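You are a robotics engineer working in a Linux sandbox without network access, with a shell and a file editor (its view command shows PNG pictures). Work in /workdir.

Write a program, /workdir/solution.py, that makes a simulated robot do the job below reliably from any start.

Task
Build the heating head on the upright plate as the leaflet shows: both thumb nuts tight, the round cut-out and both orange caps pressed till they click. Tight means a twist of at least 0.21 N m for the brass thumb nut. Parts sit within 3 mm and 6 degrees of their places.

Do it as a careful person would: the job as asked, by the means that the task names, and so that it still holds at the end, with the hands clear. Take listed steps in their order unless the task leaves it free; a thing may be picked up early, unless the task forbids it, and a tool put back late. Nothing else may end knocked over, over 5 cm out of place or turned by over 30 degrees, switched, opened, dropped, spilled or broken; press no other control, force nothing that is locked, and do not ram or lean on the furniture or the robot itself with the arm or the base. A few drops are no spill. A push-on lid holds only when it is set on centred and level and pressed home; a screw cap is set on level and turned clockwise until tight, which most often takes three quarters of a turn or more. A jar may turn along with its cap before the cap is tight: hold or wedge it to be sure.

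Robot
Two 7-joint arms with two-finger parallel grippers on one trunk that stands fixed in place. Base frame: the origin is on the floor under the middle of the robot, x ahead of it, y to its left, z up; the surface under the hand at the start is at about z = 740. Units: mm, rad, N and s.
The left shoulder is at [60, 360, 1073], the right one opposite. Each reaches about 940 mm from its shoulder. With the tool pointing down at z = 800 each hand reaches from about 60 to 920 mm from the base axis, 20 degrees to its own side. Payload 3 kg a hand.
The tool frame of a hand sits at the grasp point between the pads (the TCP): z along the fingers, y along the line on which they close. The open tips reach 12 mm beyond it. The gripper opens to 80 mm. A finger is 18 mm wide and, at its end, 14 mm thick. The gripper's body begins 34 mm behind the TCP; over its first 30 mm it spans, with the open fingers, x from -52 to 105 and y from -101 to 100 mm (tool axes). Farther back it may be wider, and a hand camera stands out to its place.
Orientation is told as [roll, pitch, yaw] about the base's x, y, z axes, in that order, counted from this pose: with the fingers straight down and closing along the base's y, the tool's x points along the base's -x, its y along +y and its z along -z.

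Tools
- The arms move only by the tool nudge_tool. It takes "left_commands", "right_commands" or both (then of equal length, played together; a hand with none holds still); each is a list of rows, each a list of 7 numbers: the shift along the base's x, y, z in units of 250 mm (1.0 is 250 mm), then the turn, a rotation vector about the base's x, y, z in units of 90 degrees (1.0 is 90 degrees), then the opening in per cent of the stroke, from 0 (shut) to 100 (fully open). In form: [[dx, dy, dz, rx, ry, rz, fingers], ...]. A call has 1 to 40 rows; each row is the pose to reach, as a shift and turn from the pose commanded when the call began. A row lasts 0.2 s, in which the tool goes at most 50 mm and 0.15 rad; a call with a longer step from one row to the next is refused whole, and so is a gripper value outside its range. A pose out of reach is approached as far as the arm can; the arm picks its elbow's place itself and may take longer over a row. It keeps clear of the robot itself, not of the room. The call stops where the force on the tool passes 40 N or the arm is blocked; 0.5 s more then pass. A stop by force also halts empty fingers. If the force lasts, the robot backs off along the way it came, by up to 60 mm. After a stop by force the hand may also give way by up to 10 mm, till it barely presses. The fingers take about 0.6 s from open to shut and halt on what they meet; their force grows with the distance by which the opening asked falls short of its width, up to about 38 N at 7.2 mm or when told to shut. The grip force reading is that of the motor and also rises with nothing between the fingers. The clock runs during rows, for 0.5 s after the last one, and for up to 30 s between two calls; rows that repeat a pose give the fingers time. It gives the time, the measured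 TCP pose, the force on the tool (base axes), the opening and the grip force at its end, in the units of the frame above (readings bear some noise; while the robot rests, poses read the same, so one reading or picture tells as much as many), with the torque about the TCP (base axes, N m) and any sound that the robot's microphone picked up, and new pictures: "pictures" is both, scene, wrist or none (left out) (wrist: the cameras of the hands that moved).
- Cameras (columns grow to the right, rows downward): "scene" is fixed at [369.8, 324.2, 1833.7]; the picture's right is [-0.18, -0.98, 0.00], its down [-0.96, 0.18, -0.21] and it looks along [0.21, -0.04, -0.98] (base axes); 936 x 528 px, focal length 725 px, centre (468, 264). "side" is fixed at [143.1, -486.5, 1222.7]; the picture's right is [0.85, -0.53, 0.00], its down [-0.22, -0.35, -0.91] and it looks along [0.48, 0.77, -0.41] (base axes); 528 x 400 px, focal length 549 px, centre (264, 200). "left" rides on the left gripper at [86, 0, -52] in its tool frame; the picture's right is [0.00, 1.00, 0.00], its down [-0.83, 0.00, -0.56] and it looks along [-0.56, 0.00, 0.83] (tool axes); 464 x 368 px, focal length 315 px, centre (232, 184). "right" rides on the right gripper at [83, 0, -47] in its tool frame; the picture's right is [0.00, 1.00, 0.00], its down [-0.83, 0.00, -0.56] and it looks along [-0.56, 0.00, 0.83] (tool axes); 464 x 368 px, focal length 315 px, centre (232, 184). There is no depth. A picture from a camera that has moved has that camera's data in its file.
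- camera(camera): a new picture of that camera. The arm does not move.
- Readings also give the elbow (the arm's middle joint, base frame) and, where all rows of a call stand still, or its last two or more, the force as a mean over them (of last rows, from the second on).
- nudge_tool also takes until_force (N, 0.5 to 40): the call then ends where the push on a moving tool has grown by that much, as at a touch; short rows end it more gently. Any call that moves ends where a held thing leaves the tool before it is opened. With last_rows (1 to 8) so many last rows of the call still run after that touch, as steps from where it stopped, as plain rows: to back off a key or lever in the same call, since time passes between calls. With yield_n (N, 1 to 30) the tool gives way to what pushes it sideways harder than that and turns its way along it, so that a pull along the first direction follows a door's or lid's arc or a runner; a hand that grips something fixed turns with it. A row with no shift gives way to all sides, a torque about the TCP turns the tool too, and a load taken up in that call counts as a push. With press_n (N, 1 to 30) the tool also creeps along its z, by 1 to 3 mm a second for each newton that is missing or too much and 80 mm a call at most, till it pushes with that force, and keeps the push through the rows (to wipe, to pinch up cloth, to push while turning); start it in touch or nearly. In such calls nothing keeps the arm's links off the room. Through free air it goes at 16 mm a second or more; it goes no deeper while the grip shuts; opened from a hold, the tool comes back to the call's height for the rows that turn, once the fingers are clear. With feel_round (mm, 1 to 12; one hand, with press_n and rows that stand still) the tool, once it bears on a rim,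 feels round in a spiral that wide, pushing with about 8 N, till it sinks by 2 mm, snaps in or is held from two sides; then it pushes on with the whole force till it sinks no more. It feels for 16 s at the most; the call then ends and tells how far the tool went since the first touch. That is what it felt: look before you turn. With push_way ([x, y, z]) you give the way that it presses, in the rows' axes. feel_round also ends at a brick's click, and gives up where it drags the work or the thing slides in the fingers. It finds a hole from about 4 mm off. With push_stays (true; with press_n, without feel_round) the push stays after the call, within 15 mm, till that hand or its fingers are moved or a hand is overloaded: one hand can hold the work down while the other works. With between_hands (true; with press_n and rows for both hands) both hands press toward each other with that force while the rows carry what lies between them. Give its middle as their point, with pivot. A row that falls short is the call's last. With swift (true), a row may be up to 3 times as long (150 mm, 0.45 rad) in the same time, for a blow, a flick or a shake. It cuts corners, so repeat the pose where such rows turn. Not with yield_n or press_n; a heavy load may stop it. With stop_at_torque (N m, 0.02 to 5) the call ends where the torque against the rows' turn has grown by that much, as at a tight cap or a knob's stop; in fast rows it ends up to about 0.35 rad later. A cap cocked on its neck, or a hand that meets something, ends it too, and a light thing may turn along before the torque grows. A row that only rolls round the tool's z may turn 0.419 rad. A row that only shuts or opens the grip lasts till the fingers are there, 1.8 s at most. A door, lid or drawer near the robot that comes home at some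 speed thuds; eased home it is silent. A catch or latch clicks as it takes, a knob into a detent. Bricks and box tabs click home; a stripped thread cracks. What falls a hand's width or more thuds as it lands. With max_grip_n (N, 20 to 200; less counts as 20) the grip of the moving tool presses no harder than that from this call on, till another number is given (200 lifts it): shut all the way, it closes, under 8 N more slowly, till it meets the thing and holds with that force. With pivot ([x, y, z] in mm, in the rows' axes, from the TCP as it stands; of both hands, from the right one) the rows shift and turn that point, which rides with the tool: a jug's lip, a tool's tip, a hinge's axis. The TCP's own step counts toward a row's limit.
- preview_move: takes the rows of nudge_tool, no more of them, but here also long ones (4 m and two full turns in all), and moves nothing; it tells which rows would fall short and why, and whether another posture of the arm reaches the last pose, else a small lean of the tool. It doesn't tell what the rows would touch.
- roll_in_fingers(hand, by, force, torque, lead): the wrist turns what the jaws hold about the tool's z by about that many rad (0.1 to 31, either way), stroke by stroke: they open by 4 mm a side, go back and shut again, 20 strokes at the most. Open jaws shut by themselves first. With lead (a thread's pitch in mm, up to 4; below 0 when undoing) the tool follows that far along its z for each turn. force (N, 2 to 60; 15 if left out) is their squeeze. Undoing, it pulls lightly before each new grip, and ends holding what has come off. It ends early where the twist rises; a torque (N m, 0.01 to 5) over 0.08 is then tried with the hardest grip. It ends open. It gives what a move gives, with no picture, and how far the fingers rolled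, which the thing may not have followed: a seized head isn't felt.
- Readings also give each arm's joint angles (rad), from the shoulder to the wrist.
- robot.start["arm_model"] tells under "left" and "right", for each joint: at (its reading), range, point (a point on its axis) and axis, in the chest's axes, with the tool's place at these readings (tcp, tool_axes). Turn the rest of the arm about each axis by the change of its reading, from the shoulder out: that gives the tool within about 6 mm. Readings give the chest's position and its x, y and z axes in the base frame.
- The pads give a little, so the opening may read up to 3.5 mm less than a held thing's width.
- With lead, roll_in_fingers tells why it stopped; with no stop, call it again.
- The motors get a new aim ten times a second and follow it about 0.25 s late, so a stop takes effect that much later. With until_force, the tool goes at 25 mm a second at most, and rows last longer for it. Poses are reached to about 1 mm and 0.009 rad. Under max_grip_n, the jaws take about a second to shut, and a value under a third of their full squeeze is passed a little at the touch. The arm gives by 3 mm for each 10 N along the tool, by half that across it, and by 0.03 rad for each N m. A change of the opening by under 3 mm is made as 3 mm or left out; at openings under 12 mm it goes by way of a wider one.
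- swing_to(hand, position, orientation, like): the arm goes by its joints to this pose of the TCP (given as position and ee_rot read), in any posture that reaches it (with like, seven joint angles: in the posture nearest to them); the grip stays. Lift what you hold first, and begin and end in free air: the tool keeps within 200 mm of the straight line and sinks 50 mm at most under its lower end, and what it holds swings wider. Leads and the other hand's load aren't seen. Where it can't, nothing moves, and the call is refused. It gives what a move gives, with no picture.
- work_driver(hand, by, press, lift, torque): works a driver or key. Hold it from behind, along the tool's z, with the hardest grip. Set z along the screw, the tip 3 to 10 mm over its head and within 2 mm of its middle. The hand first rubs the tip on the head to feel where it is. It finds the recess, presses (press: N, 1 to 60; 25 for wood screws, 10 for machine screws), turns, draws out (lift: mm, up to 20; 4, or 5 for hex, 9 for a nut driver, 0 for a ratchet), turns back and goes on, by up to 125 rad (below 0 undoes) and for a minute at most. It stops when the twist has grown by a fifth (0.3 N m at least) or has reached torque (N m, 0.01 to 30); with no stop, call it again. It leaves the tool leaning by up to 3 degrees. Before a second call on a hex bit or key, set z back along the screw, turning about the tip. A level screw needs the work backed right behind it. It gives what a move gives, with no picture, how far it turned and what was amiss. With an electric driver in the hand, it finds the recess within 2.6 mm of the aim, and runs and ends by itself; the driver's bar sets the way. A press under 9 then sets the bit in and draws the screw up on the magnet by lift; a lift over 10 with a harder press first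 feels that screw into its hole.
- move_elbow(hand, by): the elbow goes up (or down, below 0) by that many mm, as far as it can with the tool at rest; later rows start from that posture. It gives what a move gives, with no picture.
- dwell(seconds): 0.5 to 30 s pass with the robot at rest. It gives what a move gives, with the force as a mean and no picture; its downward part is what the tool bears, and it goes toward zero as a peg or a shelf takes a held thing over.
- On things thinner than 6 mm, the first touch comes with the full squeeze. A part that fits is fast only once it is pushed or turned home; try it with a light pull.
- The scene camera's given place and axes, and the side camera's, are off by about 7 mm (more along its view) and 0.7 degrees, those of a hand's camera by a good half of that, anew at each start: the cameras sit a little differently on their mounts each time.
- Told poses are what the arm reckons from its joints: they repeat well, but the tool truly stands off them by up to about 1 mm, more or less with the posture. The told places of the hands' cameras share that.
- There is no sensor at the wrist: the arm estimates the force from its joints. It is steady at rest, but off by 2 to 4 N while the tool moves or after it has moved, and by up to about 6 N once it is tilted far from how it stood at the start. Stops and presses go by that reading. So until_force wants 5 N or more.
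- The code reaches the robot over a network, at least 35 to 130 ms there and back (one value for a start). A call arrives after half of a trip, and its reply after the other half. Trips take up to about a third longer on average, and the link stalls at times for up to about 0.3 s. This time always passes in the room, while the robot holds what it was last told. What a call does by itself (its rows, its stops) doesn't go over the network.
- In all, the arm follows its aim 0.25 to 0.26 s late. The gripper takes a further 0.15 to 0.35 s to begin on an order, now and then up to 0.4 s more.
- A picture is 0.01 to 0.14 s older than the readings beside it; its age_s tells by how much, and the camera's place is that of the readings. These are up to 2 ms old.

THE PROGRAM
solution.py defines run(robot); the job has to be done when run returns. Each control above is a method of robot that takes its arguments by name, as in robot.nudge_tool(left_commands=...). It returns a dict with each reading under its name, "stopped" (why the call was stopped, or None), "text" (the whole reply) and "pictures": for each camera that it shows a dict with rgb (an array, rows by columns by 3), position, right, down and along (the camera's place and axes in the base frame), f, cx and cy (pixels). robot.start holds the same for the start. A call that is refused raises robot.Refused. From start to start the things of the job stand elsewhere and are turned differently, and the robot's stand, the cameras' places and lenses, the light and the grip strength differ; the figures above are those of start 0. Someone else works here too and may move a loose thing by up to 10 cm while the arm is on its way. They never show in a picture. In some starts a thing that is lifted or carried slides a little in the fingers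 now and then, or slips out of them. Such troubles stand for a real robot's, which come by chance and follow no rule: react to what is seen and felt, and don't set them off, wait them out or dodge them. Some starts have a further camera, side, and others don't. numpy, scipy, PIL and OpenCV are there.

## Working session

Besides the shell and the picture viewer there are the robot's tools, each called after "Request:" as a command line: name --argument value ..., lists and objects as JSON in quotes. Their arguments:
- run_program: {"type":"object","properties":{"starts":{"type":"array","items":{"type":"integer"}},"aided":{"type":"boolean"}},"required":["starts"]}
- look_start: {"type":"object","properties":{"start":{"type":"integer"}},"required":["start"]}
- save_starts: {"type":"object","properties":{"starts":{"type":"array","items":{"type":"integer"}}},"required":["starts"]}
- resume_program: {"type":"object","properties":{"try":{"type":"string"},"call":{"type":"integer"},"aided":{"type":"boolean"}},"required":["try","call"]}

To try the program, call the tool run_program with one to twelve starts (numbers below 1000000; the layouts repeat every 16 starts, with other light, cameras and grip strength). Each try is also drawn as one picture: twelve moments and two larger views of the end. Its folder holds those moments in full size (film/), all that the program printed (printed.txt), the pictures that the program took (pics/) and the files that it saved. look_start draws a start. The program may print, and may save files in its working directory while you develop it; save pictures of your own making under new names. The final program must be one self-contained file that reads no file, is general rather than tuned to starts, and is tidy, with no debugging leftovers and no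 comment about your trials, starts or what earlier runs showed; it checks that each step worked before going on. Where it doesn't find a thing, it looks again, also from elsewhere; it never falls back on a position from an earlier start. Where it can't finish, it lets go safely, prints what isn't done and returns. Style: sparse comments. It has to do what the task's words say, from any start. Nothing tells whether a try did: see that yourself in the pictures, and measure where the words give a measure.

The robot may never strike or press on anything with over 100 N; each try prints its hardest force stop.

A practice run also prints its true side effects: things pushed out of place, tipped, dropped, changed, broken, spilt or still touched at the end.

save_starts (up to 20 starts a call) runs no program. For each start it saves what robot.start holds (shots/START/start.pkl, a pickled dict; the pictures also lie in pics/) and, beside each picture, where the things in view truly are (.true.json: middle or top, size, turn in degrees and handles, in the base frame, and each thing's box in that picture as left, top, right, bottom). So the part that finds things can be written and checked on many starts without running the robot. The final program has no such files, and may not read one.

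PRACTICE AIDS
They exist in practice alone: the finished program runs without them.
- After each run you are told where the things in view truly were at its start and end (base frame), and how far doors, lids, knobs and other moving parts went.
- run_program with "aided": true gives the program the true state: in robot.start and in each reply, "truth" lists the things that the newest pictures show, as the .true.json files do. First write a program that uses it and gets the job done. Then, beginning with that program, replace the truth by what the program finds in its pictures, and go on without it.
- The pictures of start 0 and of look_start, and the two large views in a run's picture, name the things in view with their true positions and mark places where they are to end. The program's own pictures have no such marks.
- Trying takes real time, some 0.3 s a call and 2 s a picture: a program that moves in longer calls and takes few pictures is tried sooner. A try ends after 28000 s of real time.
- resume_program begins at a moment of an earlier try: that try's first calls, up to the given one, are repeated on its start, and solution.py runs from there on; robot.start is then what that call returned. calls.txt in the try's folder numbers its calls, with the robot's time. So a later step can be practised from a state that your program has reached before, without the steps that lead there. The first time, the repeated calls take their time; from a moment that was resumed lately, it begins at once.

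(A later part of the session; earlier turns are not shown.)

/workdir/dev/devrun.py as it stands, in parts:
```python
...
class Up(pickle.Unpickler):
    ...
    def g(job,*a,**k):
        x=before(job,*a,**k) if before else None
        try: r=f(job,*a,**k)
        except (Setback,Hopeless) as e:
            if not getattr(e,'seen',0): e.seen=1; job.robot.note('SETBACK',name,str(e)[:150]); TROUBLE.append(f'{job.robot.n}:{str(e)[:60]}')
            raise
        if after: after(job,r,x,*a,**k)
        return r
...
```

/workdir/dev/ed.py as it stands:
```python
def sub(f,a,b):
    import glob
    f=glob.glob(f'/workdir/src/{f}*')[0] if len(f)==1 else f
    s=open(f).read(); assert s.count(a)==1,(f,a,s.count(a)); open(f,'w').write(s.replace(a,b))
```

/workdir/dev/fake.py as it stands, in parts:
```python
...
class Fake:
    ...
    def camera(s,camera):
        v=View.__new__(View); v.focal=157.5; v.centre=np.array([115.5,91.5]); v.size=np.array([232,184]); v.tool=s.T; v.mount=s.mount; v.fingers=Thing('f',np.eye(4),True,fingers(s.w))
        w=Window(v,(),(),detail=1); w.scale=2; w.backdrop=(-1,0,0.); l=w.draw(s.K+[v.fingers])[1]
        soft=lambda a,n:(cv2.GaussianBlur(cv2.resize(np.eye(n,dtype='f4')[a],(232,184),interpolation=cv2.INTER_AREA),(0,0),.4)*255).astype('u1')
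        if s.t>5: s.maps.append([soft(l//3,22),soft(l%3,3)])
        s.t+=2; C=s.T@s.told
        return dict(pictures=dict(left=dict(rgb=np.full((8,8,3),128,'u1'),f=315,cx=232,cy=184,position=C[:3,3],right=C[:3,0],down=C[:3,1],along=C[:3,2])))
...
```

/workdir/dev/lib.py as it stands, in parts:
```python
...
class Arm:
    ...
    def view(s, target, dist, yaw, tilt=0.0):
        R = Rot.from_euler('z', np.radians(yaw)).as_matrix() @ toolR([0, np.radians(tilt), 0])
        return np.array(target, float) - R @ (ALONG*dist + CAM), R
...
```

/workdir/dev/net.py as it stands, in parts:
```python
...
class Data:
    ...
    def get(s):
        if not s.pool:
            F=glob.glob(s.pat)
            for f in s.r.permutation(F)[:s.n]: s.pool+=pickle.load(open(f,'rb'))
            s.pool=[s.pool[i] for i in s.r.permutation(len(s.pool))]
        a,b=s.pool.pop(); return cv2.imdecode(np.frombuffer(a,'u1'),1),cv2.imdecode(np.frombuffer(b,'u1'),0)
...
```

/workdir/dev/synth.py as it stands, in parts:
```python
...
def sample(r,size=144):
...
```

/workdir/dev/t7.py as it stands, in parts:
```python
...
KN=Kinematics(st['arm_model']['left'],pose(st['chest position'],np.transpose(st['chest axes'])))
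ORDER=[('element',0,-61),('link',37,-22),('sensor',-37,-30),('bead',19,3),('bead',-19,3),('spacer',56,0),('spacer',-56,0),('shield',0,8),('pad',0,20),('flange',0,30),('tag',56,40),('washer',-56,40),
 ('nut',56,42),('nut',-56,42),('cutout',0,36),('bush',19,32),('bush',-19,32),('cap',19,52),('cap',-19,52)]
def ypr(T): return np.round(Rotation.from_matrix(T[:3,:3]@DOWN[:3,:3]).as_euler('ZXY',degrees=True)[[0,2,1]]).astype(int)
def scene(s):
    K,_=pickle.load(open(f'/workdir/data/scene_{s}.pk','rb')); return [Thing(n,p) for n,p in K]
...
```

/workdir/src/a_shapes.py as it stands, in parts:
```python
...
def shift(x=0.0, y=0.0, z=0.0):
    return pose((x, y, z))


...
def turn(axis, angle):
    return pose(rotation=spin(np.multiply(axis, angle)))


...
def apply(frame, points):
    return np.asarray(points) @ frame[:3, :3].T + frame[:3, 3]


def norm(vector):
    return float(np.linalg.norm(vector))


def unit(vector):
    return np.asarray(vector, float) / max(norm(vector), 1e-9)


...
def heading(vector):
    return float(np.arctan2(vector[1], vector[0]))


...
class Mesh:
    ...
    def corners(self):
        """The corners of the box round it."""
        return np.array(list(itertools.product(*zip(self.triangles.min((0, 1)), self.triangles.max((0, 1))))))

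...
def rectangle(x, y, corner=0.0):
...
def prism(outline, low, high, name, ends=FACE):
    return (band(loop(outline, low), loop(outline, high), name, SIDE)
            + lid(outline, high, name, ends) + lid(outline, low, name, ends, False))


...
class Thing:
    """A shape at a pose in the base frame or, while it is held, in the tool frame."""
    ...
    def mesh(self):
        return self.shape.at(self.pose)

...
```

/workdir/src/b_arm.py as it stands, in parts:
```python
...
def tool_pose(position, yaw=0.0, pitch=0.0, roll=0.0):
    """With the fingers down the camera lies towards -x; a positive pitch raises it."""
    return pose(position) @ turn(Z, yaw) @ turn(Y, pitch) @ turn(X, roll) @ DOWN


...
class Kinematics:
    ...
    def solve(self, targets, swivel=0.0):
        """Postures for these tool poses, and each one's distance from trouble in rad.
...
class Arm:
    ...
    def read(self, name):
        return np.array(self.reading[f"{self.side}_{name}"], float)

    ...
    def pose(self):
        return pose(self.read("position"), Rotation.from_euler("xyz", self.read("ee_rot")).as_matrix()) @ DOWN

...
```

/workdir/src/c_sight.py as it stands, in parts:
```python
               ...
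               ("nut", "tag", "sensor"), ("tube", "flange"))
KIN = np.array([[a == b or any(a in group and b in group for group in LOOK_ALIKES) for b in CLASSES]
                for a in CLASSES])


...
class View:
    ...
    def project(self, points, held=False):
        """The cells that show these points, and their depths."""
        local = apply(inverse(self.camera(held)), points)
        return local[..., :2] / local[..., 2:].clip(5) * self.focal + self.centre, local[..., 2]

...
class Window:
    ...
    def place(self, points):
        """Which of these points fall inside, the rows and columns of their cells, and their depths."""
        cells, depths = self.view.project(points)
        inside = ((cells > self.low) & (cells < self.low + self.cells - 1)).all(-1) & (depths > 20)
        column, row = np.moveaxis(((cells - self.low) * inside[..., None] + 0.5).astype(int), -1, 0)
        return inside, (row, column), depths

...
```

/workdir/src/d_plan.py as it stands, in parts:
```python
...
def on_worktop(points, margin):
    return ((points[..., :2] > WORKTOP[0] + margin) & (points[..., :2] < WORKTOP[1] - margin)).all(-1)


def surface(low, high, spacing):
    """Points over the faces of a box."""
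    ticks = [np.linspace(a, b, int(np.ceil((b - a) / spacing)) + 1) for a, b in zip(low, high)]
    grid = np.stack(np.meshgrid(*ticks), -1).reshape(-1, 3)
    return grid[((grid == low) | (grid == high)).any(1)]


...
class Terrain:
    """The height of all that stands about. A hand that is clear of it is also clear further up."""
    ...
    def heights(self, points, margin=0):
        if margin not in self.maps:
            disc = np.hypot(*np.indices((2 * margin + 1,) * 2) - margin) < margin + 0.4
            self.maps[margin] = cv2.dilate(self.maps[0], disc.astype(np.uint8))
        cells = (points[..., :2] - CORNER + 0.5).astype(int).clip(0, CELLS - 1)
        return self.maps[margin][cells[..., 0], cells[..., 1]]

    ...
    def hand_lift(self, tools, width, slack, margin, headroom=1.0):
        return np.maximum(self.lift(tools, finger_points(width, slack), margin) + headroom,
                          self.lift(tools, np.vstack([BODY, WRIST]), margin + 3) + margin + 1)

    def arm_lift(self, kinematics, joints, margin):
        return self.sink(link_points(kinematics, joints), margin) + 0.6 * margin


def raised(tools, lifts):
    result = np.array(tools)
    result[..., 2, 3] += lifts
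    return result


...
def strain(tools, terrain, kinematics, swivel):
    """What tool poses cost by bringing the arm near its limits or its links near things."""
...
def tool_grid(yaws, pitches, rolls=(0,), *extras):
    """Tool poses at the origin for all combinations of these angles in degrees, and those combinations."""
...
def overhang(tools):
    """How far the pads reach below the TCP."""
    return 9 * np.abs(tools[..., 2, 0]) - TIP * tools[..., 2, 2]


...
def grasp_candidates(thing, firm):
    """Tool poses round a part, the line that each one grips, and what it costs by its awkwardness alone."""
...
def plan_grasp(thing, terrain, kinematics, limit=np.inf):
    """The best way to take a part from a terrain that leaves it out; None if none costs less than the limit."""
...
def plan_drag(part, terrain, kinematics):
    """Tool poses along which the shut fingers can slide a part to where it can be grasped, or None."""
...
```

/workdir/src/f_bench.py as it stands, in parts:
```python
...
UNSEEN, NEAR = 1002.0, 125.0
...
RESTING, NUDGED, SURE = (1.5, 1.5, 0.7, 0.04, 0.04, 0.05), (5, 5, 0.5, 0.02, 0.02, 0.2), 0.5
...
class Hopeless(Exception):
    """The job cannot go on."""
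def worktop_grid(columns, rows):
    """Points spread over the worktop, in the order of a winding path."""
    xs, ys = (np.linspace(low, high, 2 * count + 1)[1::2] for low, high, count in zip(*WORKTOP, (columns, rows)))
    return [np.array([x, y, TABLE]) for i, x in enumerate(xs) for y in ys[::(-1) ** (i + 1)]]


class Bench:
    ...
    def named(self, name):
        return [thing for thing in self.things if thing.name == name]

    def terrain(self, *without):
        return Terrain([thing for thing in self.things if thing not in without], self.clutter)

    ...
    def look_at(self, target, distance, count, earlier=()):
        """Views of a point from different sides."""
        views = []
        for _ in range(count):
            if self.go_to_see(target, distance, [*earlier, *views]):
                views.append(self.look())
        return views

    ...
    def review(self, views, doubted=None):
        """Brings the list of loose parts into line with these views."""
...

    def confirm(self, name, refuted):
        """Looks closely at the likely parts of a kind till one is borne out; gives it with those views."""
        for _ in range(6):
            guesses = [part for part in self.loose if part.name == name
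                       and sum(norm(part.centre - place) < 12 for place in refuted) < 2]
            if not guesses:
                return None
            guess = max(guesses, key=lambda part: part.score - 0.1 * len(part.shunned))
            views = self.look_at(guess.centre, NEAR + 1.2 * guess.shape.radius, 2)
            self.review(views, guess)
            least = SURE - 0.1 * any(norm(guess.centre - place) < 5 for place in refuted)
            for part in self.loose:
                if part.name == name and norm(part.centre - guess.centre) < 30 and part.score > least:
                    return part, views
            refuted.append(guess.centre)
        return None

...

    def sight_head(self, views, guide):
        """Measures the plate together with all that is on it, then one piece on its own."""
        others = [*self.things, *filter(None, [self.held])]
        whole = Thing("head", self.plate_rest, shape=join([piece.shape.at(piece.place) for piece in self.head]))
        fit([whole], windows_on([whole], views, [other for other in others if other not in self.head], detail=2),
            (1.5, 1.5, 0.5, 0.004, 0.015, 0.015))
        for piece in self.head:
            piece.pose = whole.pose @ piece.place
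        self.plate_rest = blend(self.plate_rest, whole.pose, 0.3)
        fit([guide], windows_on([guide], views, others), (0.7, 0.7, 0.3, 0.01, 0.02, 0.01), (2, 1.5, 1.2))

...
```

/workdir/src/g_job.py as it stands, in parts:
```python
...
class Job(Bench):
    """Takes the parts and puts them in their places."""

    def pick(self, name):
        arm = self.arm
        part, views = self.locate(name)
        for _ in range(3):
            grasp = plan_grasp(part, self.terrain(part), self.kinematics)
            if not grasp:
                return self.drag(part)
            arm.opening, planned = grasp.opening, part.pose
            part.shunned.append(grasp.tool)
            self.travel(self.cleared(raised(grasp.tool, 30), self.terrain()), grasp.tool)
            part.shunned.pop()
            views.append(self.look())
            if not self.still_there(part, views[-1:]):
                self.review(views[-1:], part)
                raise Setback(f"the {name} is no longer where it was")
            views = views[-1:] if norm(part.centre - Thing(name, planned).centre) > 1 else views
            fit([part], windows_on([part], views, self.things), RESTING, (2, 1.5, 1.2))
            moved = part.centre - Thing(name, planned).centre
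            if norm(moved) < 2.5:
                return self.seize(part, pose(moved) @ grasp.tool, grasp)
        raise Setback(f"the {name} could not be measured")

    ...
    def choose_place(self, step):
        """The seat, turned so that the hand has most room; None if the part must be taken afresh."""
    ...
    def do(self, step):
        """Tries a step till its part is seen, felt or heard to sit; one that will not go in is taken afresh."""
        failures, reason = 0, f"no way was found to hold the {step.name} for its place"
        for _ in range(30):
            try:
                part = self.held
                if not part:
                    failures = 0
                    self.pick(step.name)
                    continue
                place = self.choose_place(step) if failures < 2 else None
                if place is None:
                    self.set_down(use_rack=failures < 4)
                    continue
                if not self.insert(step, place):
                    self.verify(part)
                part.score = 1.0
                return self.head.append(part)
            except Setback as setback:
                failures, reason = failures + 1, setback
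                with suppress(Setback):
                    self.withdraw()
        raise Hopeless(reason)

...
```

View /workdir/v/a.png

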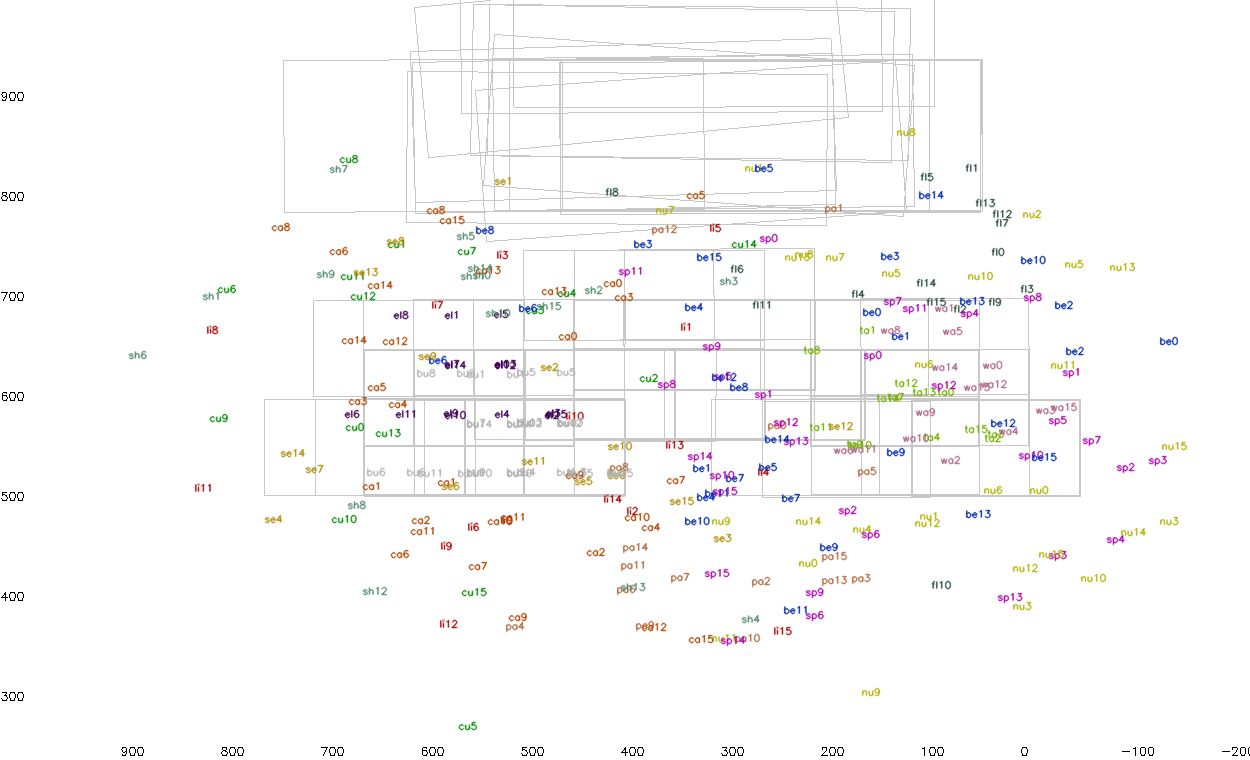

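```bash
cd /workdir/dev; ./bk; python3 - <<'E'
from ed import sub
# orientation by the red dot
sub('f','''        stand = self.named("stand")[0]
        self.fixtures.remove(stand)
        self.fixtures.append(Thing("holder", stand.pose))
        self.head = [Thing("plate", stand.pose @ shift(z=PLATE_HEIGHT))]
''','''        stand = self.named("stand")[0]
        self.fixtures.remove(stand)
        self.fixtures.append(Thing("holder", stand.pose))
        either_way = [stand.pose @ shift(z=PLATE_HEIGHT) @ turn(Z, angle) for angle in (0, np.pi)]
        self.head = [Thing("plate", max(either_way, key=partial(red_dot_seen, views)))]
''')
sub('e','''def distinct(things):''','''def red_dot_seen(views, plate):
    """In about how many views the red dot shows where this pose of the plate has it."""
    dot = apply(plate, [RED_DOT])
    facing = [view for view in views if unit(dot[0] - view.camera()[:3, 3]) @ plate[:3, 0] > 0.15]
    return sum(sample(view.kinds[..., MARK], view.project(dot)[0])[0] / 255 for view in facing) + 0.25 * plate[0, 0]


def distinct(things):''')
sub('a','''shift(-11.05, WELL, -14) @''','''pose(RED_DOT) @''')
sub('a','''EITHER_WAY_UP = (''','''RED_DOT = (-11.05, WELL, -14)
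EITHER_WAY_UP = (''')
# pictures on the leaflet
sub('e','''        return distinct(thing for thing in found if thing.score > 0.33 and on_worktop(thing.centre, margin))[:count]
''','''        return distinct(thing for thing in found if thing.score > 0.33 and on_worktop(thing.centre, margin)
                        and not self.printed(thing))[:count]

    def printed(self, thing):
        """Whether it is only a picture on the leaflet's face."""
        return thing.name in HOLDS and any(known.name == "leaflet" and (np.abs(
            apply(inverse(known.pose), thing.centre)[:2] - (85, 0)) < (70, 210)).all() for known in self.known)
''')
# planner
sub('d','''def tool_grid(yaws, pitches, rolls=(0,), *extras):''','''def tool_grid(yaws, pitches, rolls=(0,), *extras, jitter=0):''')
sub('d','''    angles = np.array([yaw, roll, pitch]) * DEG
''','''    angles = ([yaw, roll, pitch] + RANDOM.uniform(-jitter, jitter, (3, len(yaw)))) * DEG
''')
sub('d','''CORNER, CELLS = ''','''RANDOM = np.random.default_rng(0)
CORNER, CELLS = ''')
sub('e','''        self.random = np.random.default_rng(0)
''','')
sub('e','self.random.normal','RANDOM.normal')
sub('d','def grasp_candidates(thing, firm):','def grasp_candidates(thing, firm, jitter):')
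sub('d','''    tools, yaw, pitch, roll, slide = tool_grid(yaws, (0, -10, 10, -20, 20, -30, 30, 40, 50), rolls, hold.slides)
''','''    tools, yaw, pitch, roll, slide = tool_grid(yaws, range(-30, 51, 10), rolls, hold.slides, jitter=jitter)
''')
sub('d','''def plan_grasp(thing, terrain, kinematics, limit=np.inf):
    """The best way to take a part from a terrain that leaves it out; None if none costs less than the limit."""
''','''def plan_grasp(thing, terrain, kinematics, limit=np.inf, jitters=(0, 5, 5)):
    """The best way to take a part from a terrain that leaves it out; None if none costs less than the limit.

    While only awkward ways are known, more are tried at angles that are off the grid by so many degrees.
    """
''')
sub('d','''    for firm in (True, False):
        tools, lines, costs = grasp_candidates(thing, firm)
''','''    for jitter, firm in itertools.product(jitters, (True, False)):
        if jitter and limit < (7 if thing.pose[2, 2] > 0.9 else 13):
            break
        tools, lines, costs = grasp_candidates(thing, firm, jitter)
''')
sub('d','''            share = ((np.abs(local[..., 0]) < 8) & (local[..., 2] > -6)
                     & (local[..., 2] < TIP + 2 * (not firm))).mean(1)
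''','''            depth = (TIP - hold.width / 2 * np.abs(poses[:, 2:3, 1])
                     + 2 * np.abs(poses[:, :2, 1] @ thing.pose[:2, 2:3]))
            share = ((np.abs(local[..., 0]) < 8) & (local[..., 2] > -6) & (local[..., 2] < depth)).mean(1)
''')
sub('d','''min(limit - totals.min() - 0.01 * norm(slide), 16))''','''min(limit - totals.min() - 0.01 * norm(slide), 16), (0,))''')
E
cat pv.py | head -20; cat > mc.py <<'E'
"""random placements: mc.py SEED COUNT [names] -> data/mc_SEED.pk"""
from t7 import *
r=np.random.default_rng(int(sys.argv[1])); names=sys.argv[3].split(',') if len(sys.argv)>3 else 'link sensor bead bead spacer spacer nut nut cap cap cutout shield pad flange'.split()
def case(seed,n,alley=True):
    r=np.random.default_rng(seed)
    s=r.integers(16,32); K=[t for t in scene(s) if t.name in FIXTURES]; S=[t for t in K if t.name=='stand'][0]; P=S.pose@shift(z=PLATE_HEIGHT); L=[t for t in K if t.name=='leaflet'][0]
    for m,y,z in ORDER:
        if m==n: break
        K.append(Thing(m,P@shift(0,y,z)))
    te=Terrain(K)
    for _ in range(1000):
        xy=S.pose[:2,3]+(r.uniform(40,220),r.uniform(-260,260)) if alley else S.pose[:2,3]+(r.uniform(-200,150),r.uniform(-400,400))
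        t=Thing(n,shift(*xy)@turn(Z,r.uniform(0,7))@turn(Y,90*DEG*(n in('cap','cutout')))); t.pose=raised(t.pose,TABLE-t.mesh.triangles[...,2].min())
        pts=apply(t.pose,surface(*t.shape.corners[[0,-1]],4))
        if te.heights(pts,4).max()<TABLE+1 and apply(inverse(L.pose),t.centre)[0]<0: return s,K,te,t,S,L
if __name__=='__main__':
  out=[]
  for i in range(int(sys.argv[2])):
    n=names[i%len(names)]; seed=int(sys.argv[1])*1000+i; s,K,te,t,S,L=case(seed,n,len(sys.argv)<5); t0=time.process_time(); g=plan_grasp(t,te,KN); dr=None
    if not g: dr=plan_drag(t,te,KN)
    a=apply(inverse(S.pose),t.centre); b=apply(inverse(L.pose),t.centre); out.append((n,g and g.cost,g and g.firm,dr is not None))
    if not g or g.cost>18: print(seed,n,f'stand({a[0]:.0f},{a[1]:.0f}) leaf({b[0]:.0f},{b[1]:.0f})',f'{g.cost:.1f} {g.firm} {ypr(g.tool)}' if g else 'drag' if dr is not None else 'NOTHING',f'{time.process_time()-t0:.0f}s',flush=True)
  print(len(out),'firm',sum(bool(o[2]) for o in out),'loose',sum(o[2] is False for o in out),'drag',sum(o[3] for o in out),'none',sum(o[1] is None and not o[3] for o in out),f'{time.process_time():.0f}s')
E
timeout 560 python3 mc.py 1 112; cat /tmp/gen.log | tail -3; ls ../data | grep -c syn_21
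```

```text
"""overlay helpers"""
from devrun import *
import synth
NAMES=dict(element='element',link='link',sensor='sensor',bead='bead',spacer='spacer',shield='shield',pad='pad',flange='flange',tag='tag',washer='washer',nut='nut',cutout='cut-out',bush='bush',cap='cap',plate='plate',leaflet='leaflet')
def toolof(o): return pose(o['left_position'],Rotation.from_euler('xyz',o['left_ee_rot']).as_matrix())@DOWN
def overlay(v,K,s=1,seg=0):
    w=Window(v,(),(),detail=1); w.scale=2*s; w.backdrop=(-1,0,0.); o,l,near=w.draw([*K,v.fingers]); key=np.where(near>0,o*100+l+1,0)
    if seg:
        up=lambda a:cv2.resize(a,None,fx=2*s,fy=2*s).argmax(-1); im=synth.colour(up(v.classes)*3+up(v.kinds))
    else: im=cv2.resize(np.ascontiguousarray(v.rgb),None,fx=s,fy=s,interpolation=cv2.INTER_CUBIC)
    e=(key!=np.roll(key,1,0))|(key!=np.roll(key,1,1)); im[e]=(255,255,255) if seg else (0,255,255); return im
def crop(v,K,t,size,s,seg=0):
    im=np.pad(overlay(v,K,s,seg),((size,size),(size,size),(0,0))); x,y=((v.project(t.centre,t.held)[0]+.5).clip(0,v.size)*2*s+size//2).astype(int); return im[y:y+size,x:x+size]
1026 pad stand(143,-4) leaf(-43,31) drag 6s
1027 flange stand(141,34) leaf(-44,69) drag 5s
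1055 flange stand(122,-37) leaf(-63,-27) drag 4s
1110 pad stand(140,11) leaf(-31,6) drag 5s
112 firm 99 loose 9 drag 4 none 0 73s
034_start130 1858 285s
034_start136 2272 327s
034_start137 2210 368s
3
```

```bash
cd /workdir/dev; timeout 500 python3 mc.py 2 420; cat /tmp/gen.log | tail -3; ls ../data | grep -c syn_21
```

```text
2013 flange stand(141,81) leaf(-47,91) drag 5s
2026 pad stand(104,151) leaf(-43,58) drag 5s
2039 shield stand(96,157) leaf(-39,114) drag 3s
2067 shield stand(109,-46) leaf(-50,-22) drag 4s
2068 pad stand(131,-35) leaf(-38,-6) drag 4s
2083 flange stand(126,-12) leaf(-58,-87) drag 6s
2138 pad stand(125,-59) leaf(-62,-81) drag 4s
2193 shield stand(118,-32) leaf(-68,-22) drag 4s
2195 flange stand(111,-81) leaf(-73,-79) drag 4s
2208 pad stand(106,-9) leaf(-76,-7) drag 3s
2236 pad stand(151,-8) leaf(-34,27) drag 5s
2248 cutout stand(100,-27) leaf(-57,-2) drag 11s
2249 shield stand(96,-94) leaf(-68,-68) 22.6 False [-66 -15   4] 1s
2251 flange stand(100,-38) leaf(-70,-6) drag 4s
2276 cutout stand(106,-1) leaf(-32,-43) NOTHING 2s
2304 cutout stand(101,-9) leaf(-40,-40) NOTHING 2s
2314 nut stand(96,37) leaf(-56,62) NOTHING 29s
2391 flange stand(108,-69) leaf(-53,-45) drag 3s
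2405 flange stand(105,-101) leaf(-69,-70) drag 3s
2412 nut stand(83,-33) leaf(-55,-75) NOTHING 3s
420 firm 364 loose 37 drag 15 none 4 286s
034_start137 2210 368s
034_start143 1900 404s
034_start140 1143 426s
10
```

```bash
cd /workdir/dev; cat > t11.py <<'E'
import sys; sys.argv=['',"2"]
from mc import *
for seed,n in((2276,'cutout'),(2304,'cutout'),(2314,'nut'),(2412,'nut')):
    s,K,te,t,S,L=case(seed,n); r=np.random.default_rng(0); N=12000
    yaw=r.uniform(-np.pi,np.pi,N); pitch=r.uniform(-30,50,N)*DEG; roll=r.uniform(-25,25,N)*DEG; off=r.uniform(-1,1,(N,3))*(8,8,0)
    T=np.array([tool_pose((0,0,0),*a) for a in zip(yaw,pitch,roll)]); spots=t.centre+off
    T[:,:3,3]=spots-TIP*T[:,:3,2]; T[:,2,3]=Terrain([t]).heights(spots,8)+overhang(T)
    ok=np.flatnonzero(te.hand_lift(T,0,0,2,0)<=0); print(seed,n,S.pose[:2,3],len(ok))
    if len(ok):
        c=np.array([strain(T[ok],te,KN,x) for x in SWIVELS]); al=np.array([te.arm_lift(KN,KN.solve(T[ok],x)[0],14) for x in SWIVELS]); print(' feasible',np.isfinite(c.min(0)).sum(),'min arm lift',al.min())
        for i in np.argsort(c.min(0))[:4]: print('  ',ypr(T[ok[i]]),off[ok[i]],c[:,i],al[:,i])
E
python3 t11.py
```

```text
2276 cutout [654.1 350.8] 0
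2304 cutout [655.1 300. ] 0
2314 nut [705. 401.] 40
 feasible 6 min arm lift -42.84411283381744
   [-18 -11 -24] [-5.5  7.4 -0. ] [0.  0.9 0.9 1.8 1.8] [-17.  -16.3 -15.3 -18.8 -13.5]
   [-139   -8   13] [-7.1  4.5 -0. ] [0.2 1.7 2.  2.  2.5] [-10.2 -13.   -9.8 -13.2  -7.9]
   [-137   -5    8] [-0.9  2.5 -0. ] [1.6 2.3 2.6 2.7 3.7] [-5.5 -5.2 -4.1 -7.  -5.4]
   [-133   -3    7] [ 3.1  4.5 -0. ] [2.3 3.2 inf 3.7 4.6] [-0.4 -1.6  2.7 -0.9 -2.8]
2412 nut [654.1 350.8] 0
```

```bash
cd /workdir/dev; cat > t11.py <<'E'
import sys; sys.argv=['',"2"]
from mc import *
for seed,n in((2276,'cutout'),(2304,'cutout'),(2314,'nut'),(2412,'nut'),(2248,'cutout')):
    s,K,te,t,S,L=case(seed,n); te=Terrain([k for k in K if k.name in FIXTURES]); g=plan_grasp(t,te,KN)
    print(seed,n,s,(g.cost,g.firm,ypr(g.tool)) if g else ('drag',plan_drag(t,te,KN) is not None))
for s in range(16,32):
    K=scene(s); S=[t for t in K if t.name=='stand'][0]; L=[t for t in K if t.name=='leaflet'][0]
    print(s-16,'alley',-apply(inverse(L.pose),S.pose[:3,3])[0].round(),[(t.name,*apply(inverse(S.pose),t.centre)[:2].round().astype(int).tolist()) for t in K if t.name in HOLDS and apply(inverse(S.pose),t.centre)[0]>30 and abs(apply(inverse(S.pose),t.centre)[1])<130])
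E
python3 t11.py; timeout 400 python3 t7.py "range(16,32)"
```

```text
2276 cutout 30 (np.float64(22.725303103702295), True, array([-154,   20,   -7]))
2304 cutout 16 (np.float64(17.94519296882552), True, array([-166,   16,   -2]))
2314 nut 24 (np.float64(3.1150843538072706), True, array([-140,    0,    0]))
2412 nut 30 (np.float64(5.277400063914363), True, array([150,   0,   0]))
2248 cutout 24 (np.float64(13.68981993870704), False, array([42,  5, -2]))
0 alley 142.0 [('cap', 59, 117), ('spacer', 103, -39)]
1 alley 183.0 [('nut', 124, -76)]
2 alley 183.0 []
3 alley 184.0 [('shield', 110, 51), ('bead', 135, -110)]
4 alley 184.0 [('bead', 85, 35)]
5 alley 187.0 [('link', 62, 10), ('bead', 122, -35), ('cap', 95, 32)]
6 alley 185.0 [('bead', 83, 51)]
7 alley 186.0 [('nut', 132, 14)]
8 alley 155.0 [('flange', 99, 13)]
9 alley 185.0 [('spacer', 44, -33)]
10 alley 166.0 []
11 alley 172.0 [('spacer', 121, 2)]
12 alley 187.0 [('pad', 113, 67)]
13 alley 151.0 [('nut', 84, -64)]
14 alley 138.0 [('cutout', 99, -62)]
15 alley 184.0 [('bead', 135, 75)]
16 15s spacer:18.3[-162   18  -12]sw-0.9rp18 pad:11.1[-97  -1   3]sw0.0rp-1 cap:11.8[104  30   0]sw0.0rp117 cap:NONE[661 461 747]
17 7s link:5.7[-165   20    0]sw0.45rp20 tag:3.0[-177    0    0]sw0.0rp0 cutout:11.0[2 0 0]sw0.0rp90
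18 6s shield:3.4[87  0  0]sw0.0rp0 nut:3.8[-95   0   7]sw0.0rp-0
19 7s shield:9.2[95 10  0]sw0.0rp10 cap:11.3[37 10  0]sw0.0rp100
20 6s cap:11.8[37  0  0]sw0.0rp87
21 8s bead:4.2[23  0  0]sw0.0rp0 cap:11.0[112   0   0]sw0.0rp91 cap:15.6[171 -10   0]sw0.0rp83
22 6s flange:4.2[-80  10   0]sw0.0rp10 cutout:11.2[-64   0   0]sw0.0rp91 cap:12.1[5 0 0]sw0.0loose
23 6s nut:3.3[36  0  0]sw0.0rp-0 cutout:11.3[-154  -10    0]sw0.0rp88 cap:11.0[62  0  0]sw0.0rp-90
24 13s flange:NONE[804 414 746]drag[-165    7  -10][   0. -200.] tag:15.8[-159    2  -10]sw0.0loose nut:4.7[-174   40    0]sw0.0rp40 cutout:13.6[  8 -21   1]sw0.0loose cap:13.8[ -7   0 -12]sw0.0loose
25 6s spacer:3.9[178 -30   0]sw0.0rp-30 tag:14.9[-162   -1   -9]sw0.0loose
26 6s tag:3.2[-178   30    0]sw0.0rp6 cutout:11.0[98  0  0]sw0.0rp100 cap:11.3[-32  10   0]sw0.0rp-80
27 6s shield:8.7[100  10   0]sw0.0rp10 tag:3.5[6 0 0]sw0.0rp-0 cutout:11.0[29  0  0]sw0.0rp-98 cap:11.2[107   0   0]sw0.0rp88
28 7s bead:12.4[-177   47   -7]sw0.0rp47 pad:9.5[100  10   0]sw0.0rp10 cutout:11.0[-117    0    0]sw0.0rp96 cap:11.8[175 -30   0]sw0.0rp-119
29 8s nut:5.3[30 30  0]sw0.0rp30 nut:3.3[-122    0    7]sw0.0rp0 cap:11.5[17 20  0]sw0.0rp-72
30 8s shield:12.8[95 27  0]sw0.0rp27 cutout:17.1[27  8  1]sw0.0loose
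31 7s cap:11.0[-54   0   0]sw0.0rp-92
```

```bash
cd /workdir/dev; grep -n "#" ../runs/031_start112*/calls.log | cut -c1-200 | tail -32; grep -h "seize.*firm False" ../runs/03[14]*/calls.log | cut -c1-120; cat /tmp/gen.log | tail -1; ls ../data | grep -c syn_21
```

```text
980:# head [776, 779] plate [655.71, 300.8, 852.61] [0.14, 1.0, -0.24] flange [ 0.2  0.2 -0.1]r[-0.2  0.  -0.1]
981:# SETBACK insert the cutout has shifted in the fingers
983:# SET DOWN cutout:0.24[0.1 0.  6.5] False
996:# review [788, 792] - cutout:1.00[475.  190.  749.3] + cutout:0.62[474.8 189.9 749.8]
1000:# seize cutout:0.62[474.8 190.  749.1] [-73, 0, 0] open 26 cost 0.1 firm True corr [0.01, 0.12, -0.68]
1006:# held 800 cutout:0.59[-0.3 -0.   7.4] moved [-0.3 -0.   0.5]r[-0.1 -1.4  0. ] 
1007:# insert cutout (0, 0, 36) [-60, 0, -1]
1011:# held 803 cutout:0.52[-0.3 -0.   7.4] moved [0. 0. 0.]r[ 0. -0.  0.] 
1012:# head [803] plate [655.68, 300.75, 852.67] [0.15, 0.97, -0.57] flange [ 0.1  0.3 -0.1]r[ 0.1  0.1 -0. ]
1016:# held 806 cutout:0.37[-0.3 -0.   7.4] moved [0. 0. 0.]r[ 0. -0.  0.] 
1017:# head [803, 806] plate [655.71, 300.89, 852.55] [0.13, 0.92, -0.21] flange [ 0.2  0.3 -0. ]r[-0.   0.1 -0.2]
1020:# short 1.61
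1039:# SETBACK click the cutout did not click
1041:# insert cutout (0, 0, 36) [-60, 0, -1]
1045:# held 830 cutout:0.48[-0.3 -0.   7.4] moved [0. 0. 0.]r[ 0. -0.  0.] 
1046:# head [830] plate [655.8, 300.52, 852.52] [0.17, 0.91, -0.36] flange [ 0.1  0.3 -0.1]r[-0.  -0.1 -0. ]
1050:# held 833 cutout:0.30[-0.3 -0.   7.4] moved [0. 0. 0.]r[ 0. -0.  0.] 
1051:# head [830, 833] plate [655.82, 300.63, 852.44] [0.21, 0.87, 0.04] flange [ 0.2  0.2 -0.1]r[-0.1 -0.  -0.1]
1054:# short 1.24
1071:# SETBACK click the cutout did not click
1073:# SET DOWN cutout:0.30[-0.3 -0.   7.4] True
1085:# review [860, 863] - cutout:1.00[475.4 189.9 749.7] + cutout:0.61[474.6 191.7 749.8]
1089:# seize cutout:0.61[474.8 191.7 748.8] [-6, 0, 0] open 26 cost 0.1 firm True corr [0.21, 0.05, -0.96]
1095:# held 871 cutout:0.34[-0.5  0.1  6.6] moved [-0.2  0.1 -0.4]r[-0.1  0.5  0. ] 
1096:# insert cutout (0, 0, 36) [54, 0, 1]
1100:# held 874 cutout:0.37[-0.5  0.1  6.6] moved [0. 0. 0.]r[ 0. -0.  0.] 
1101:# head [874] plate [655.51, 300.36, 852.69] [0.1, 0.89, -0.22] flange [ 0.3  0.2 -0. ]r[-0.1 -0.7  0.1]
1105:# held 877 cutout:0.12[-0.5  0.1  6.6] moved [0. 0. 0.]r[ 0. -0.  0.] 
1106:# head [874, 877] plate [655.45, 300.42, 852.61] [0.19, 0.97, -0.38] flange [0.3 0.2 0. ]r[-0.2 -0.6  0.1]
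1107:# SETBACK insert the cutout has shifted in the fingers
1109:# SET DOWN cutout:0.12[-0.5  0.1  6.6] False
1118:# Traceback (most recent call last):
# seize spacer:1.11[758.6 262.1 747.5] [-165, 20, -12] open 31 cost 22.2 firm False corr [0.16, -0.02, 0.1]
# seize washer:1.14[506.6  70.1 739.9] [2, 0, 0] open 26 cost 12.0 firm False corr [0.02, 0.06, -0.0]
# seize washer:1.08[609.7  57.2 747.6] [-76, 0, 0] open 26 cost 12.0 firm False corr [0.01, -0.13, -0.05]
# seize washer:1.13[505.3  54.8 739.9] [173, 0, 0] open 26 cost 12.0 firm False corr [-0.05, 0.24, 0.12]
# seize spacer:0.87[758.1 261.5 748.5] [-53, 20, 22] open 28 cost 22.1 firm False corr [0.1, 0.02, -0.43]
# seize spacer:0.85[766.9 266.9 748.2] [-167, 30, -22] open 31 cost 26.7 firm False corr [0.1, -0.07, -0.62]
# seize cutout:0.79[840.3 679.4 747.6]t92 [8, -30, 0] open 35 cost 13.7 firm False corr [0.18, -0.03, -0.29]
# seize cap:0.82[787.5 592.7 746.2]t90 [-9, 0, -12] open 31 cost 13.9 firm False corr [-0.19, -0.11, -0.14]
# seize spacer:0.53[485.2 111.4 746.9]t93 [-96, 0, 0] open 34 cost 12.0 firm False corr [0.17, -0.18, -0.62]
034_start140 1143 426s
15
```

```bash
cd /workdir/dev; grep -h -A4 "seize washer" ../runs/034*/calls.log | cut -c1-170 | grep -v "^--" | awk 'NR%5!=2' | head -40; grep -h "SETBACK" ../runs/034*/calls.log | sort | uniq -c | sort -rn
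```

```text
# seize washer:0.84[689.4  85.3 748.4] [49, 0, 0] open 26 cost 0.1 firm True corr [0.14, 0.05, -0.46]
509 t=896 l 9r d=(0.0 0.0 -22.0) g=26.0 until_force=6 -> (689.5 84.3 760.3) rot(-0.001 0.000 0.844) F(2.4 0.6 2.5) w=26.4 tz=0.18 
510 t=897 l 2r d=(0.0 0.0 0.0) g=0.0  -> (689.7 85.5 760.4) rot(-0.001 0.000 0.844) F(3.2 -0.1 2.7) w=14.4 tz=0.18 
511 t=899 l 5r d=(0.0 0.0 30.0) g=0.0  -> (689.3 85.1 788.9) rot(-0.001 0.000 0.844) F(3.4 0.7 1.5) w=14.4 tz=0.02 
# seize washer:0.80[536.6  79.5 749.3]t5 [-44, 0, 0] open 26 cost 1.3 firm True corr [0.03, -0.02, -0.01]
376 t=647 l 9r d=(0.0 0.0 -22.0) g=26.0 until_force=6 -> (537.0 79.3 760.4) rot(0.000 0.000 -0.770) F(0.2 -0.3 0.2) w=24.6 tz=-0.07 stopped in row 9 (left hand): the forc
377 t=648 l 2r d=(0.0 0.0 0.0) g=0.0  -> (536.2 79.6 760.3) rot(0.000 0.000 -0.770) F(1.1 -1.0 -0.2) w=14.1 tz=-0.07 
378 t=652 l 13r d=(0.0 0.0 86.4) g=0.0  -> (536.2 79.9 846.7) rot(0.000 0.000 -0.770) F(0.3 1.8 -3.7) w=14.1 tz=-0.21 
# seize washer:0.85[666.9 138.  748.4] [-32, 0, 0] open 26 cost 0.0 firm True corr [-0.16, -0.19, -0.49]
478 t=885 l 9r d=(0.1 0.0 -22.0) g=26.0 until_force=6 -> (666.9 138.1 761.2) rot(0.000 -0.004 -0.564) F(-1.5 -0.5 2.7) w=27.0 tz=0.03 
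# short 2.05
479 t=886 l 2r d=(0.0 0.0 0.0) g=0.0  -> (667.4 137.9 761.4) rot(0.000 -0.005 -0.564) F(1.1 0.1 4.7) w=13.9 tz=-0.01 
# seize washer:0.84[583.2 103.8 748.4] [45, 0, 0] open 26 cost 0.0 firm True corr [-0.15, 0.06, -0.38]
522 t=972 l 9r d=(-0.1 -0.1 -22.1) g=26.0 until_force=6 -> (583.0 104.6 760.3) rot(0.000 -0.002 0.786) F(1.1 1.0 1.3) w=27.3 tz=0.28 stopped in row 9 (left hand): the for
523 t=973 l 2r d=(0.0 0.0 0.0) g=0.0  -> (583.0 104.5 760.3) rot(0.000 -0.002 0.786) F(0.9 1.0 1.1) w=14.1 tz=0.23 
524 t=975 l 5r d=(0.0 0.0 30.0) g=0.0  -> (582.8 104.0 790.0) rot(0.000 -0.002 0.786) F(-0.1 0.8 -1.2) w=14.1 tz=-0.12 
# seize washer:0.82[590.8 -29.1 748.4]t3 [162, 0, 0] open 26 cost 0.1 firm True corr [0.03, 0.08, -0.39]
388 t=693 l 9r d=(0.0 0.1 -22.1) g=26.0 until_force=6 -> (590.8 -29.8 760.6) rot(0.000 0.005 2.826) F(-0.7 -0.7 1.5) w=26.0 tz=0.18 
# short 1.45
389 t=694 l 2r d=(0.0 0.0 0.0) g=0.0  -> (590.3 -29.6 760.6) rot(0.000 0.002 2.825) F(-0.5 0.2 -1.5) w=20.2 tz=0.14 stopped in row 1 (left hand): the force on the tool pa
# seize washer:0.84[590.7 -29.6 748.6] [162, 0, 0] open 26 cost 0.1 firm True corr [-0.21, 0.07, -0.18]
413 t=743 l 9r d=(0.0 -0.0 -22.0) g=26.0 until_force=6 -> (590.7 -29.6 760.4) rot(0.000 0.003 2.822) F(-1.5 -1.8 2.0) w=25.9 tz=0.15 
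414 t=744 l 2r d=(0.0 0.0 0.0) g=0.0  -> (590.9 -29.9 760.5) rot(0.000 0.003 2.822) F(-1.4 -1.6 3.2) w=13.9 tz=0.13 
415 t=746 l 5r d=(0.0 0.0 30.0) g=0.0  -> (590.3 -29.2 788.9) rot(0.000 0.003 2.822) F(-0.3 0.2 0.7) w=13.9 tz=-0.05 
     19 # SETBACK drag there is no room to take the spacer
      3 # SETBACK travel the arm was stopped on its way
      2 # SETBACK slide_in the link did not go in
      2 # SETBACK seize the fingers missed the spacer
      2 # SETBACK move the spacer slipped out of the fingers
      2 # SETBACK move the shield slipped out of the fingers
      1 # SETBACK move the washer slipped out of the fingers
      1 # SETBACK move the nut slipped out of the fingers
      1 # SETBACK move the cutout slipped out of the fingers
      1 # SETBACK insert the link has shifted in the fingers
```

```bash
cd /workdir/dev; grep -h "seize cap" ../runs/02[789]*start0/calls.log ../runs/028_start96/calls.log | cut -c1-150; python3 - <<'E'
from ed import sub
sub('d','''    length, headroom = min(hold.zone[1] - hold.zone[0], 18), -0.5 if thing.name == "washer" else 1.0
''','''    length, headroom = min(hold.zone[1] - hold.zone[0], 18), hold.headroom
''')
sub('d','''            depth = (TIP - hold.width / 2''','''            depth = (TIP + 1 - headroom - hold.width / 2''')
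sub('d','''    lean: float = 11 * DEG
''','''    lean: float = 11 * DEG
    headroom: float = 1.0
''')
sub('d','''slides=(0, -3, 3)),''','''slides=(0, -3, 3), headroom=-0.5),''')
E
cat > t11.py <<'E'
from t7 import *
K=scene(16); P=[t for t in K if t.name=='stand'][0].pose@shift(z=PLATE_HEIGHT)
t=[t for t in K if t.name=='cap'][1]; F=[k for k in K if k.name in FIXTURES]; print(t.pose,[ (k.name,k.pose[:3,3],heading(k.pose[:3,0])/DEG) for k in F])
H=[Thing(n,P@shift(0,y,z)) for n,y,z in ORDER[:-1]]
for nm,te in(('bare',Terrain(F)),('full',Terrain(F+H))):
    g=plan_grasp(t,te,KN); print(nm,g and (g.cost,g.firm,ypr(g.tool),g.tool[:3,3]-t.centre,g.opening))
    r=np.random.default_rng(0); N=30000
    yaw=r.uniform(-np.pi,np.pi,N); pitch=r.uniform(-30,50,N)*DEG; roll=r.uniform(-15,15,N)*DEG; off=r.uniform(-1,1,(N,3))*(8,8,0)
    T=np.array([tool_pose((0,0,0),*a) for a in zip(yaw,pitch,roll)]); spots=t.centre+off
    T[:,:3,3]=spots-TIP*T[:,:3,2]; T[:,2,3]=TABLE+2+overhang(T)
    L=te.hand_lift(T,20.6,2,1); ok=np.flatnonzero(L<4); print(len(ok),[(ypr(T[i]).tolist(),off[i,:2].round().tolist(),L[i].round(1)) for i in ok[np.argsort(L[ok])[:10]]])
E
python3 t11.py
```

```text
[[ -0.    1.   -0.2 661.9]
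 [ -0.   -0.2  -1.  469.1]
 [ -1.   -0.    0.  746.6]
 [  0.    0.    0.    1. ]] [('rack', array([602.5, 525.4, 739.9]), -0.0677656145295159), ('stand', array([655.1, 300. , 740.1]), -0.11440077028453503), ('board', array([602.3,  74.7, 740.1]), 0.07368302267166871), ('leaflet', array([799.5, 327. , 739.7]), -4.213546200271862)]
bare (np.float64(15.20652733940566), False, array([-2, 39, -2]), array([ 8. ,  0.8, 10.1]), np.float64(30.615528128088304))
316 [([-173, -24, 0], [2.0, -2.0], np.float64(-1.0)), ([10, 18, 0], [6.0, 3.0], np.float64(-1.0)), ([9, 40, 0], [4.0, -3.0], np.float64(-1.0)), ([10, 46, 0], [7.0, 4.0], np.float64(-1.0)), ([-172, -13, 0], [7.0, 6.0], np.float64(-0.9)), ([1, 32, 0], [-0.0, 3.0], np.float64(-0.9)), ([7, 24, 0], [7.0, 2.0], np.float64(-0.9)), ([1, 41, 0], [7.0, 2.0], np.float64(-0.9)), ([9, 41, 0], [7.0, 2.0], np.float64(-0.9)), ([-176, -18, 0], [8.0, 4.0], np.float64(-0.9))]
full None
138 [([9, 40, 0], [4.0, -3.0], np.float64(-1.0)), ([10, 46, 0], [7.0, 4.0], np.float64(-1.0)), ([9, 41, 0], [7.0, 2.0], np.float64(-0.9)), ([7, 31, 0], [7.0, 7.0], np.float64(-0.8)), ([15, 47, -1], [7.0, 2.0], np.float64(-0.7)), ([-164, -23, 1], [6.0, 2.0], np.float64(-0.7)), ([-168, -20, 1], [7.0, 8.0], np.float64(-0.7)), ([15, 46, 1], [7.0, 1.0], np.float64(-0.6)), ([4, 45, -1], [4.0, -3.0], np.float64(-0.6)), ([11, 31, 1], [8.0, 2.0], np.float64(-0.6))]
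```

```bash
cd /workdir/dev; python3 - <<'E'
from ed import sub
s=open('/workdir/src/f_bench.py').read()
a=s.index('    def confirm(self'); b=s.index('    def sight_head')
s=s[:a]+'''    def inspect(self, guess, name, least=SURE):
        """Looks closely at what may be a part of that kind; if it is one, gives it with those views."""
        views = self.look_at(guess.centre, NEAR + 1.2 * guess.shape.radius, 2)
        self.review(views, guess)
        for part in self.loose:
            if part.name == name and norm(part.centre - guess.centre) < 30 and part.score > least:
                return part, views
        return None

    def confirm(self, name, refuted, least):
        """Inspects the likely parts of a kind, then doubtful look-alikes, till one is borne out."""
        def looks(part, radius=12):
            return sum(norm(part.centre - place) < radius for place in refuted)

        for _ in range(6):
            guesses = [part for part in self.loose if part.name == name and looks(part) < 2
                       or alike(part.name, name) and part.score < 0.7 and not looks(part)]
            if not guesses:
                break
            guess = max(guesses, key=lambda part: (part.name == name, part.score - 0.1 * len(part.shunned)))
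            found = self.inspect(guess, name, least - 0.1 * bool(looks(guess, 5)))
            if found:
                return found
            refuted.append(guess.centre)
        return None

    def locate(self, name):
        """A loose part and close views of it. One that is missing is looked for, first where it was last."""
        for grid, distance, least in ((worktop_grid(4, 7), 260, SURE), (worktop_grid(5, 10), 190, SURE - 0.05)):
            refuted, views = [], []
            found = self.confirm(name, refuted, least)
            while grid and not found:
                last = self.last_places.get(name, self.head[0].centre)
                grid.sort(key=lambda point: -norm((point - last)[:2]) - norm((point - self.arm.position)[:2]) / 2)
                views = views[-2:] + self.look_at(grid.pop(), distance, 1, views[-2:])
                self.review(views)
                found = self.confirm(name, refuted, least)
            if found:
                return found
        raise Hopeless(f"the {name} was not found")

'''+s[b:]
open('/workdir/src/f_bench.py','w').write(s)
sub('c','''KIN = np.array([[a == b or any(a in group and b in group for group in LOOK_ALIKES) for b in CLASSES]
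                for a in CLASSES])
''','''

def alike(a, b):
    return a == b or any(a in group and b in group for group in LOOK_ALIKES)


KIN = np.array([[alike(a, b) for b in CLASSES] for a in CLASSES])
''')
sub('g','''    def pick(self, name):
        arm = self.arm
        part, views = self.locate(name)
''','''    def shut_in(self, part):
        """Whether the finished head would make it much harder to take this part."""
        head = Thing("head", self.plate_rest, shape=prism(rectangle(34, 80), 0, 68, "plate"))
        later = plan_grasp(part, Terrain([*self.fixtures, head], self.clutter), self.kinematics)
        return not later or bool(plan_grasp(part, self.terrain(part), self.kinematics, later.cost - 4))

    def next_part(self, step):
        """The step's part and views of it; but first any part that has to be moved to an open place."""
        stuck = [part for part in self.loose if part.name == step.name and len(part.shunned) > 1]

        def must_move(part):
            return step.name == "shield" and self.shut_in(part) or any(
                0 < norm(own.centre - part.centre) < own.shape.radius + part.shape.radius + 30 for own in stuck)

        for guess in list(self.loose):
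            if self.spare_moves and guess in self.loose and guess.score > SURE and must_move(guess):
                self.spare_moves -= 1
                found = self.inspect(guess, guess.name)
                if found and must_move(found[0]):
                    return found
        return self.locate(step.name)

    def pick(self, part, views):
        arm, name = self.arm, part.name
''')
sub('g','''    """Takes the parts and puts them in their places."""
''','''    """Takes the parts and puts them in their places."""
    spare_moves = 10
''')
sub('g','self.pick(step.name)','self.pick(*self.next_part(step))')
sub('g','place = self.choose_place(step) if failures < 2 else None','place = self.choose_place(step) if part.name == step.name and failures < 2 else None')
E
cat /tmp/gen.log | tail -1; ls ../data | grep -c syn_21; ps aux | grep -c "synth\|joblab"; (cd ../data; ls syn_* | grep -v syn_21 | shuf -n 50 | while read f; do mv $f old_$f; done; ls | grep -c ^syn; ls | grep -c ^real); nohup python3 net.py "out='n5.pkl',minutes=45,lr=.002,start='n4.pkl',realp=.55" > n5.log 2>&1 &
cd /workdir/dev; timeout 500 python3 fake.py 16; grep "#" ../runs/F16/calls.log | grep -A12 "STEP 7" | cut -c1-160
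```

```text
034_start140 1143 426s
16
1
51
113
END calls 807 t 1473.9000000000005 cpu 222 
placed 19 of 19 worst 0.2375743456196531 ['IK[484.2 259.5 820. ]'] mem 273
# === STEP 7 shield call 265 cpu 89 mem 273
# review [268, 272] - cap:0.91[660.6 461.2 746.7]t90 + cap:0.95[660.7 461.3 746.6]t89
# seize cap:0.95[660.6 461.2 746.6]t89 [-179, -30, 0] open 28 cost 16.2 firm False corr [-0.04, -0.02, -0.02]
# held 281 cap:0.95[-1.8  1.  12.2]t94 moved [-0.1 -0.  -0.1]r[ 0.  -0.4 -0. ] 
# SET DOWN cap:0.95[-1.8  1.  12.2]t94 False
# review [289, 292] - shield:0.95[721.8 547.5 746.1] + shield:0.95[721.7 547.5 746. ]
# seize shield:0.95[721.7 547.5 746.1] [-91, 0, 0] open 63 cost 0.1 firm True corr [-0.01, 0.01, 0.05]
# held 300 shield:0.97[ 0.1 -0.1  7.4] moved [ 0.1 -0.1 -0.1]r[ 0. -0.  0.] 
# insert shield (0, 0, 8) [-90, 0, 0]
# held 303 shield:0.97[ 0.1 -0.1  7.4] moved [0. 0. 0.]r[ 0.  0. -0.] 
# head [303] plate [655.15, 300.01, 853.83] [0.05, 0.0, -0.02]
# held 306 shield:0.97[ 0.1 -0.1  7.4] moved [0. 0. 0.]r[ 0.  0. -0.] 
# head [303, 306] plate [655.11, 300.01, 853.75] [0.09, 0.04, -0.07]
```

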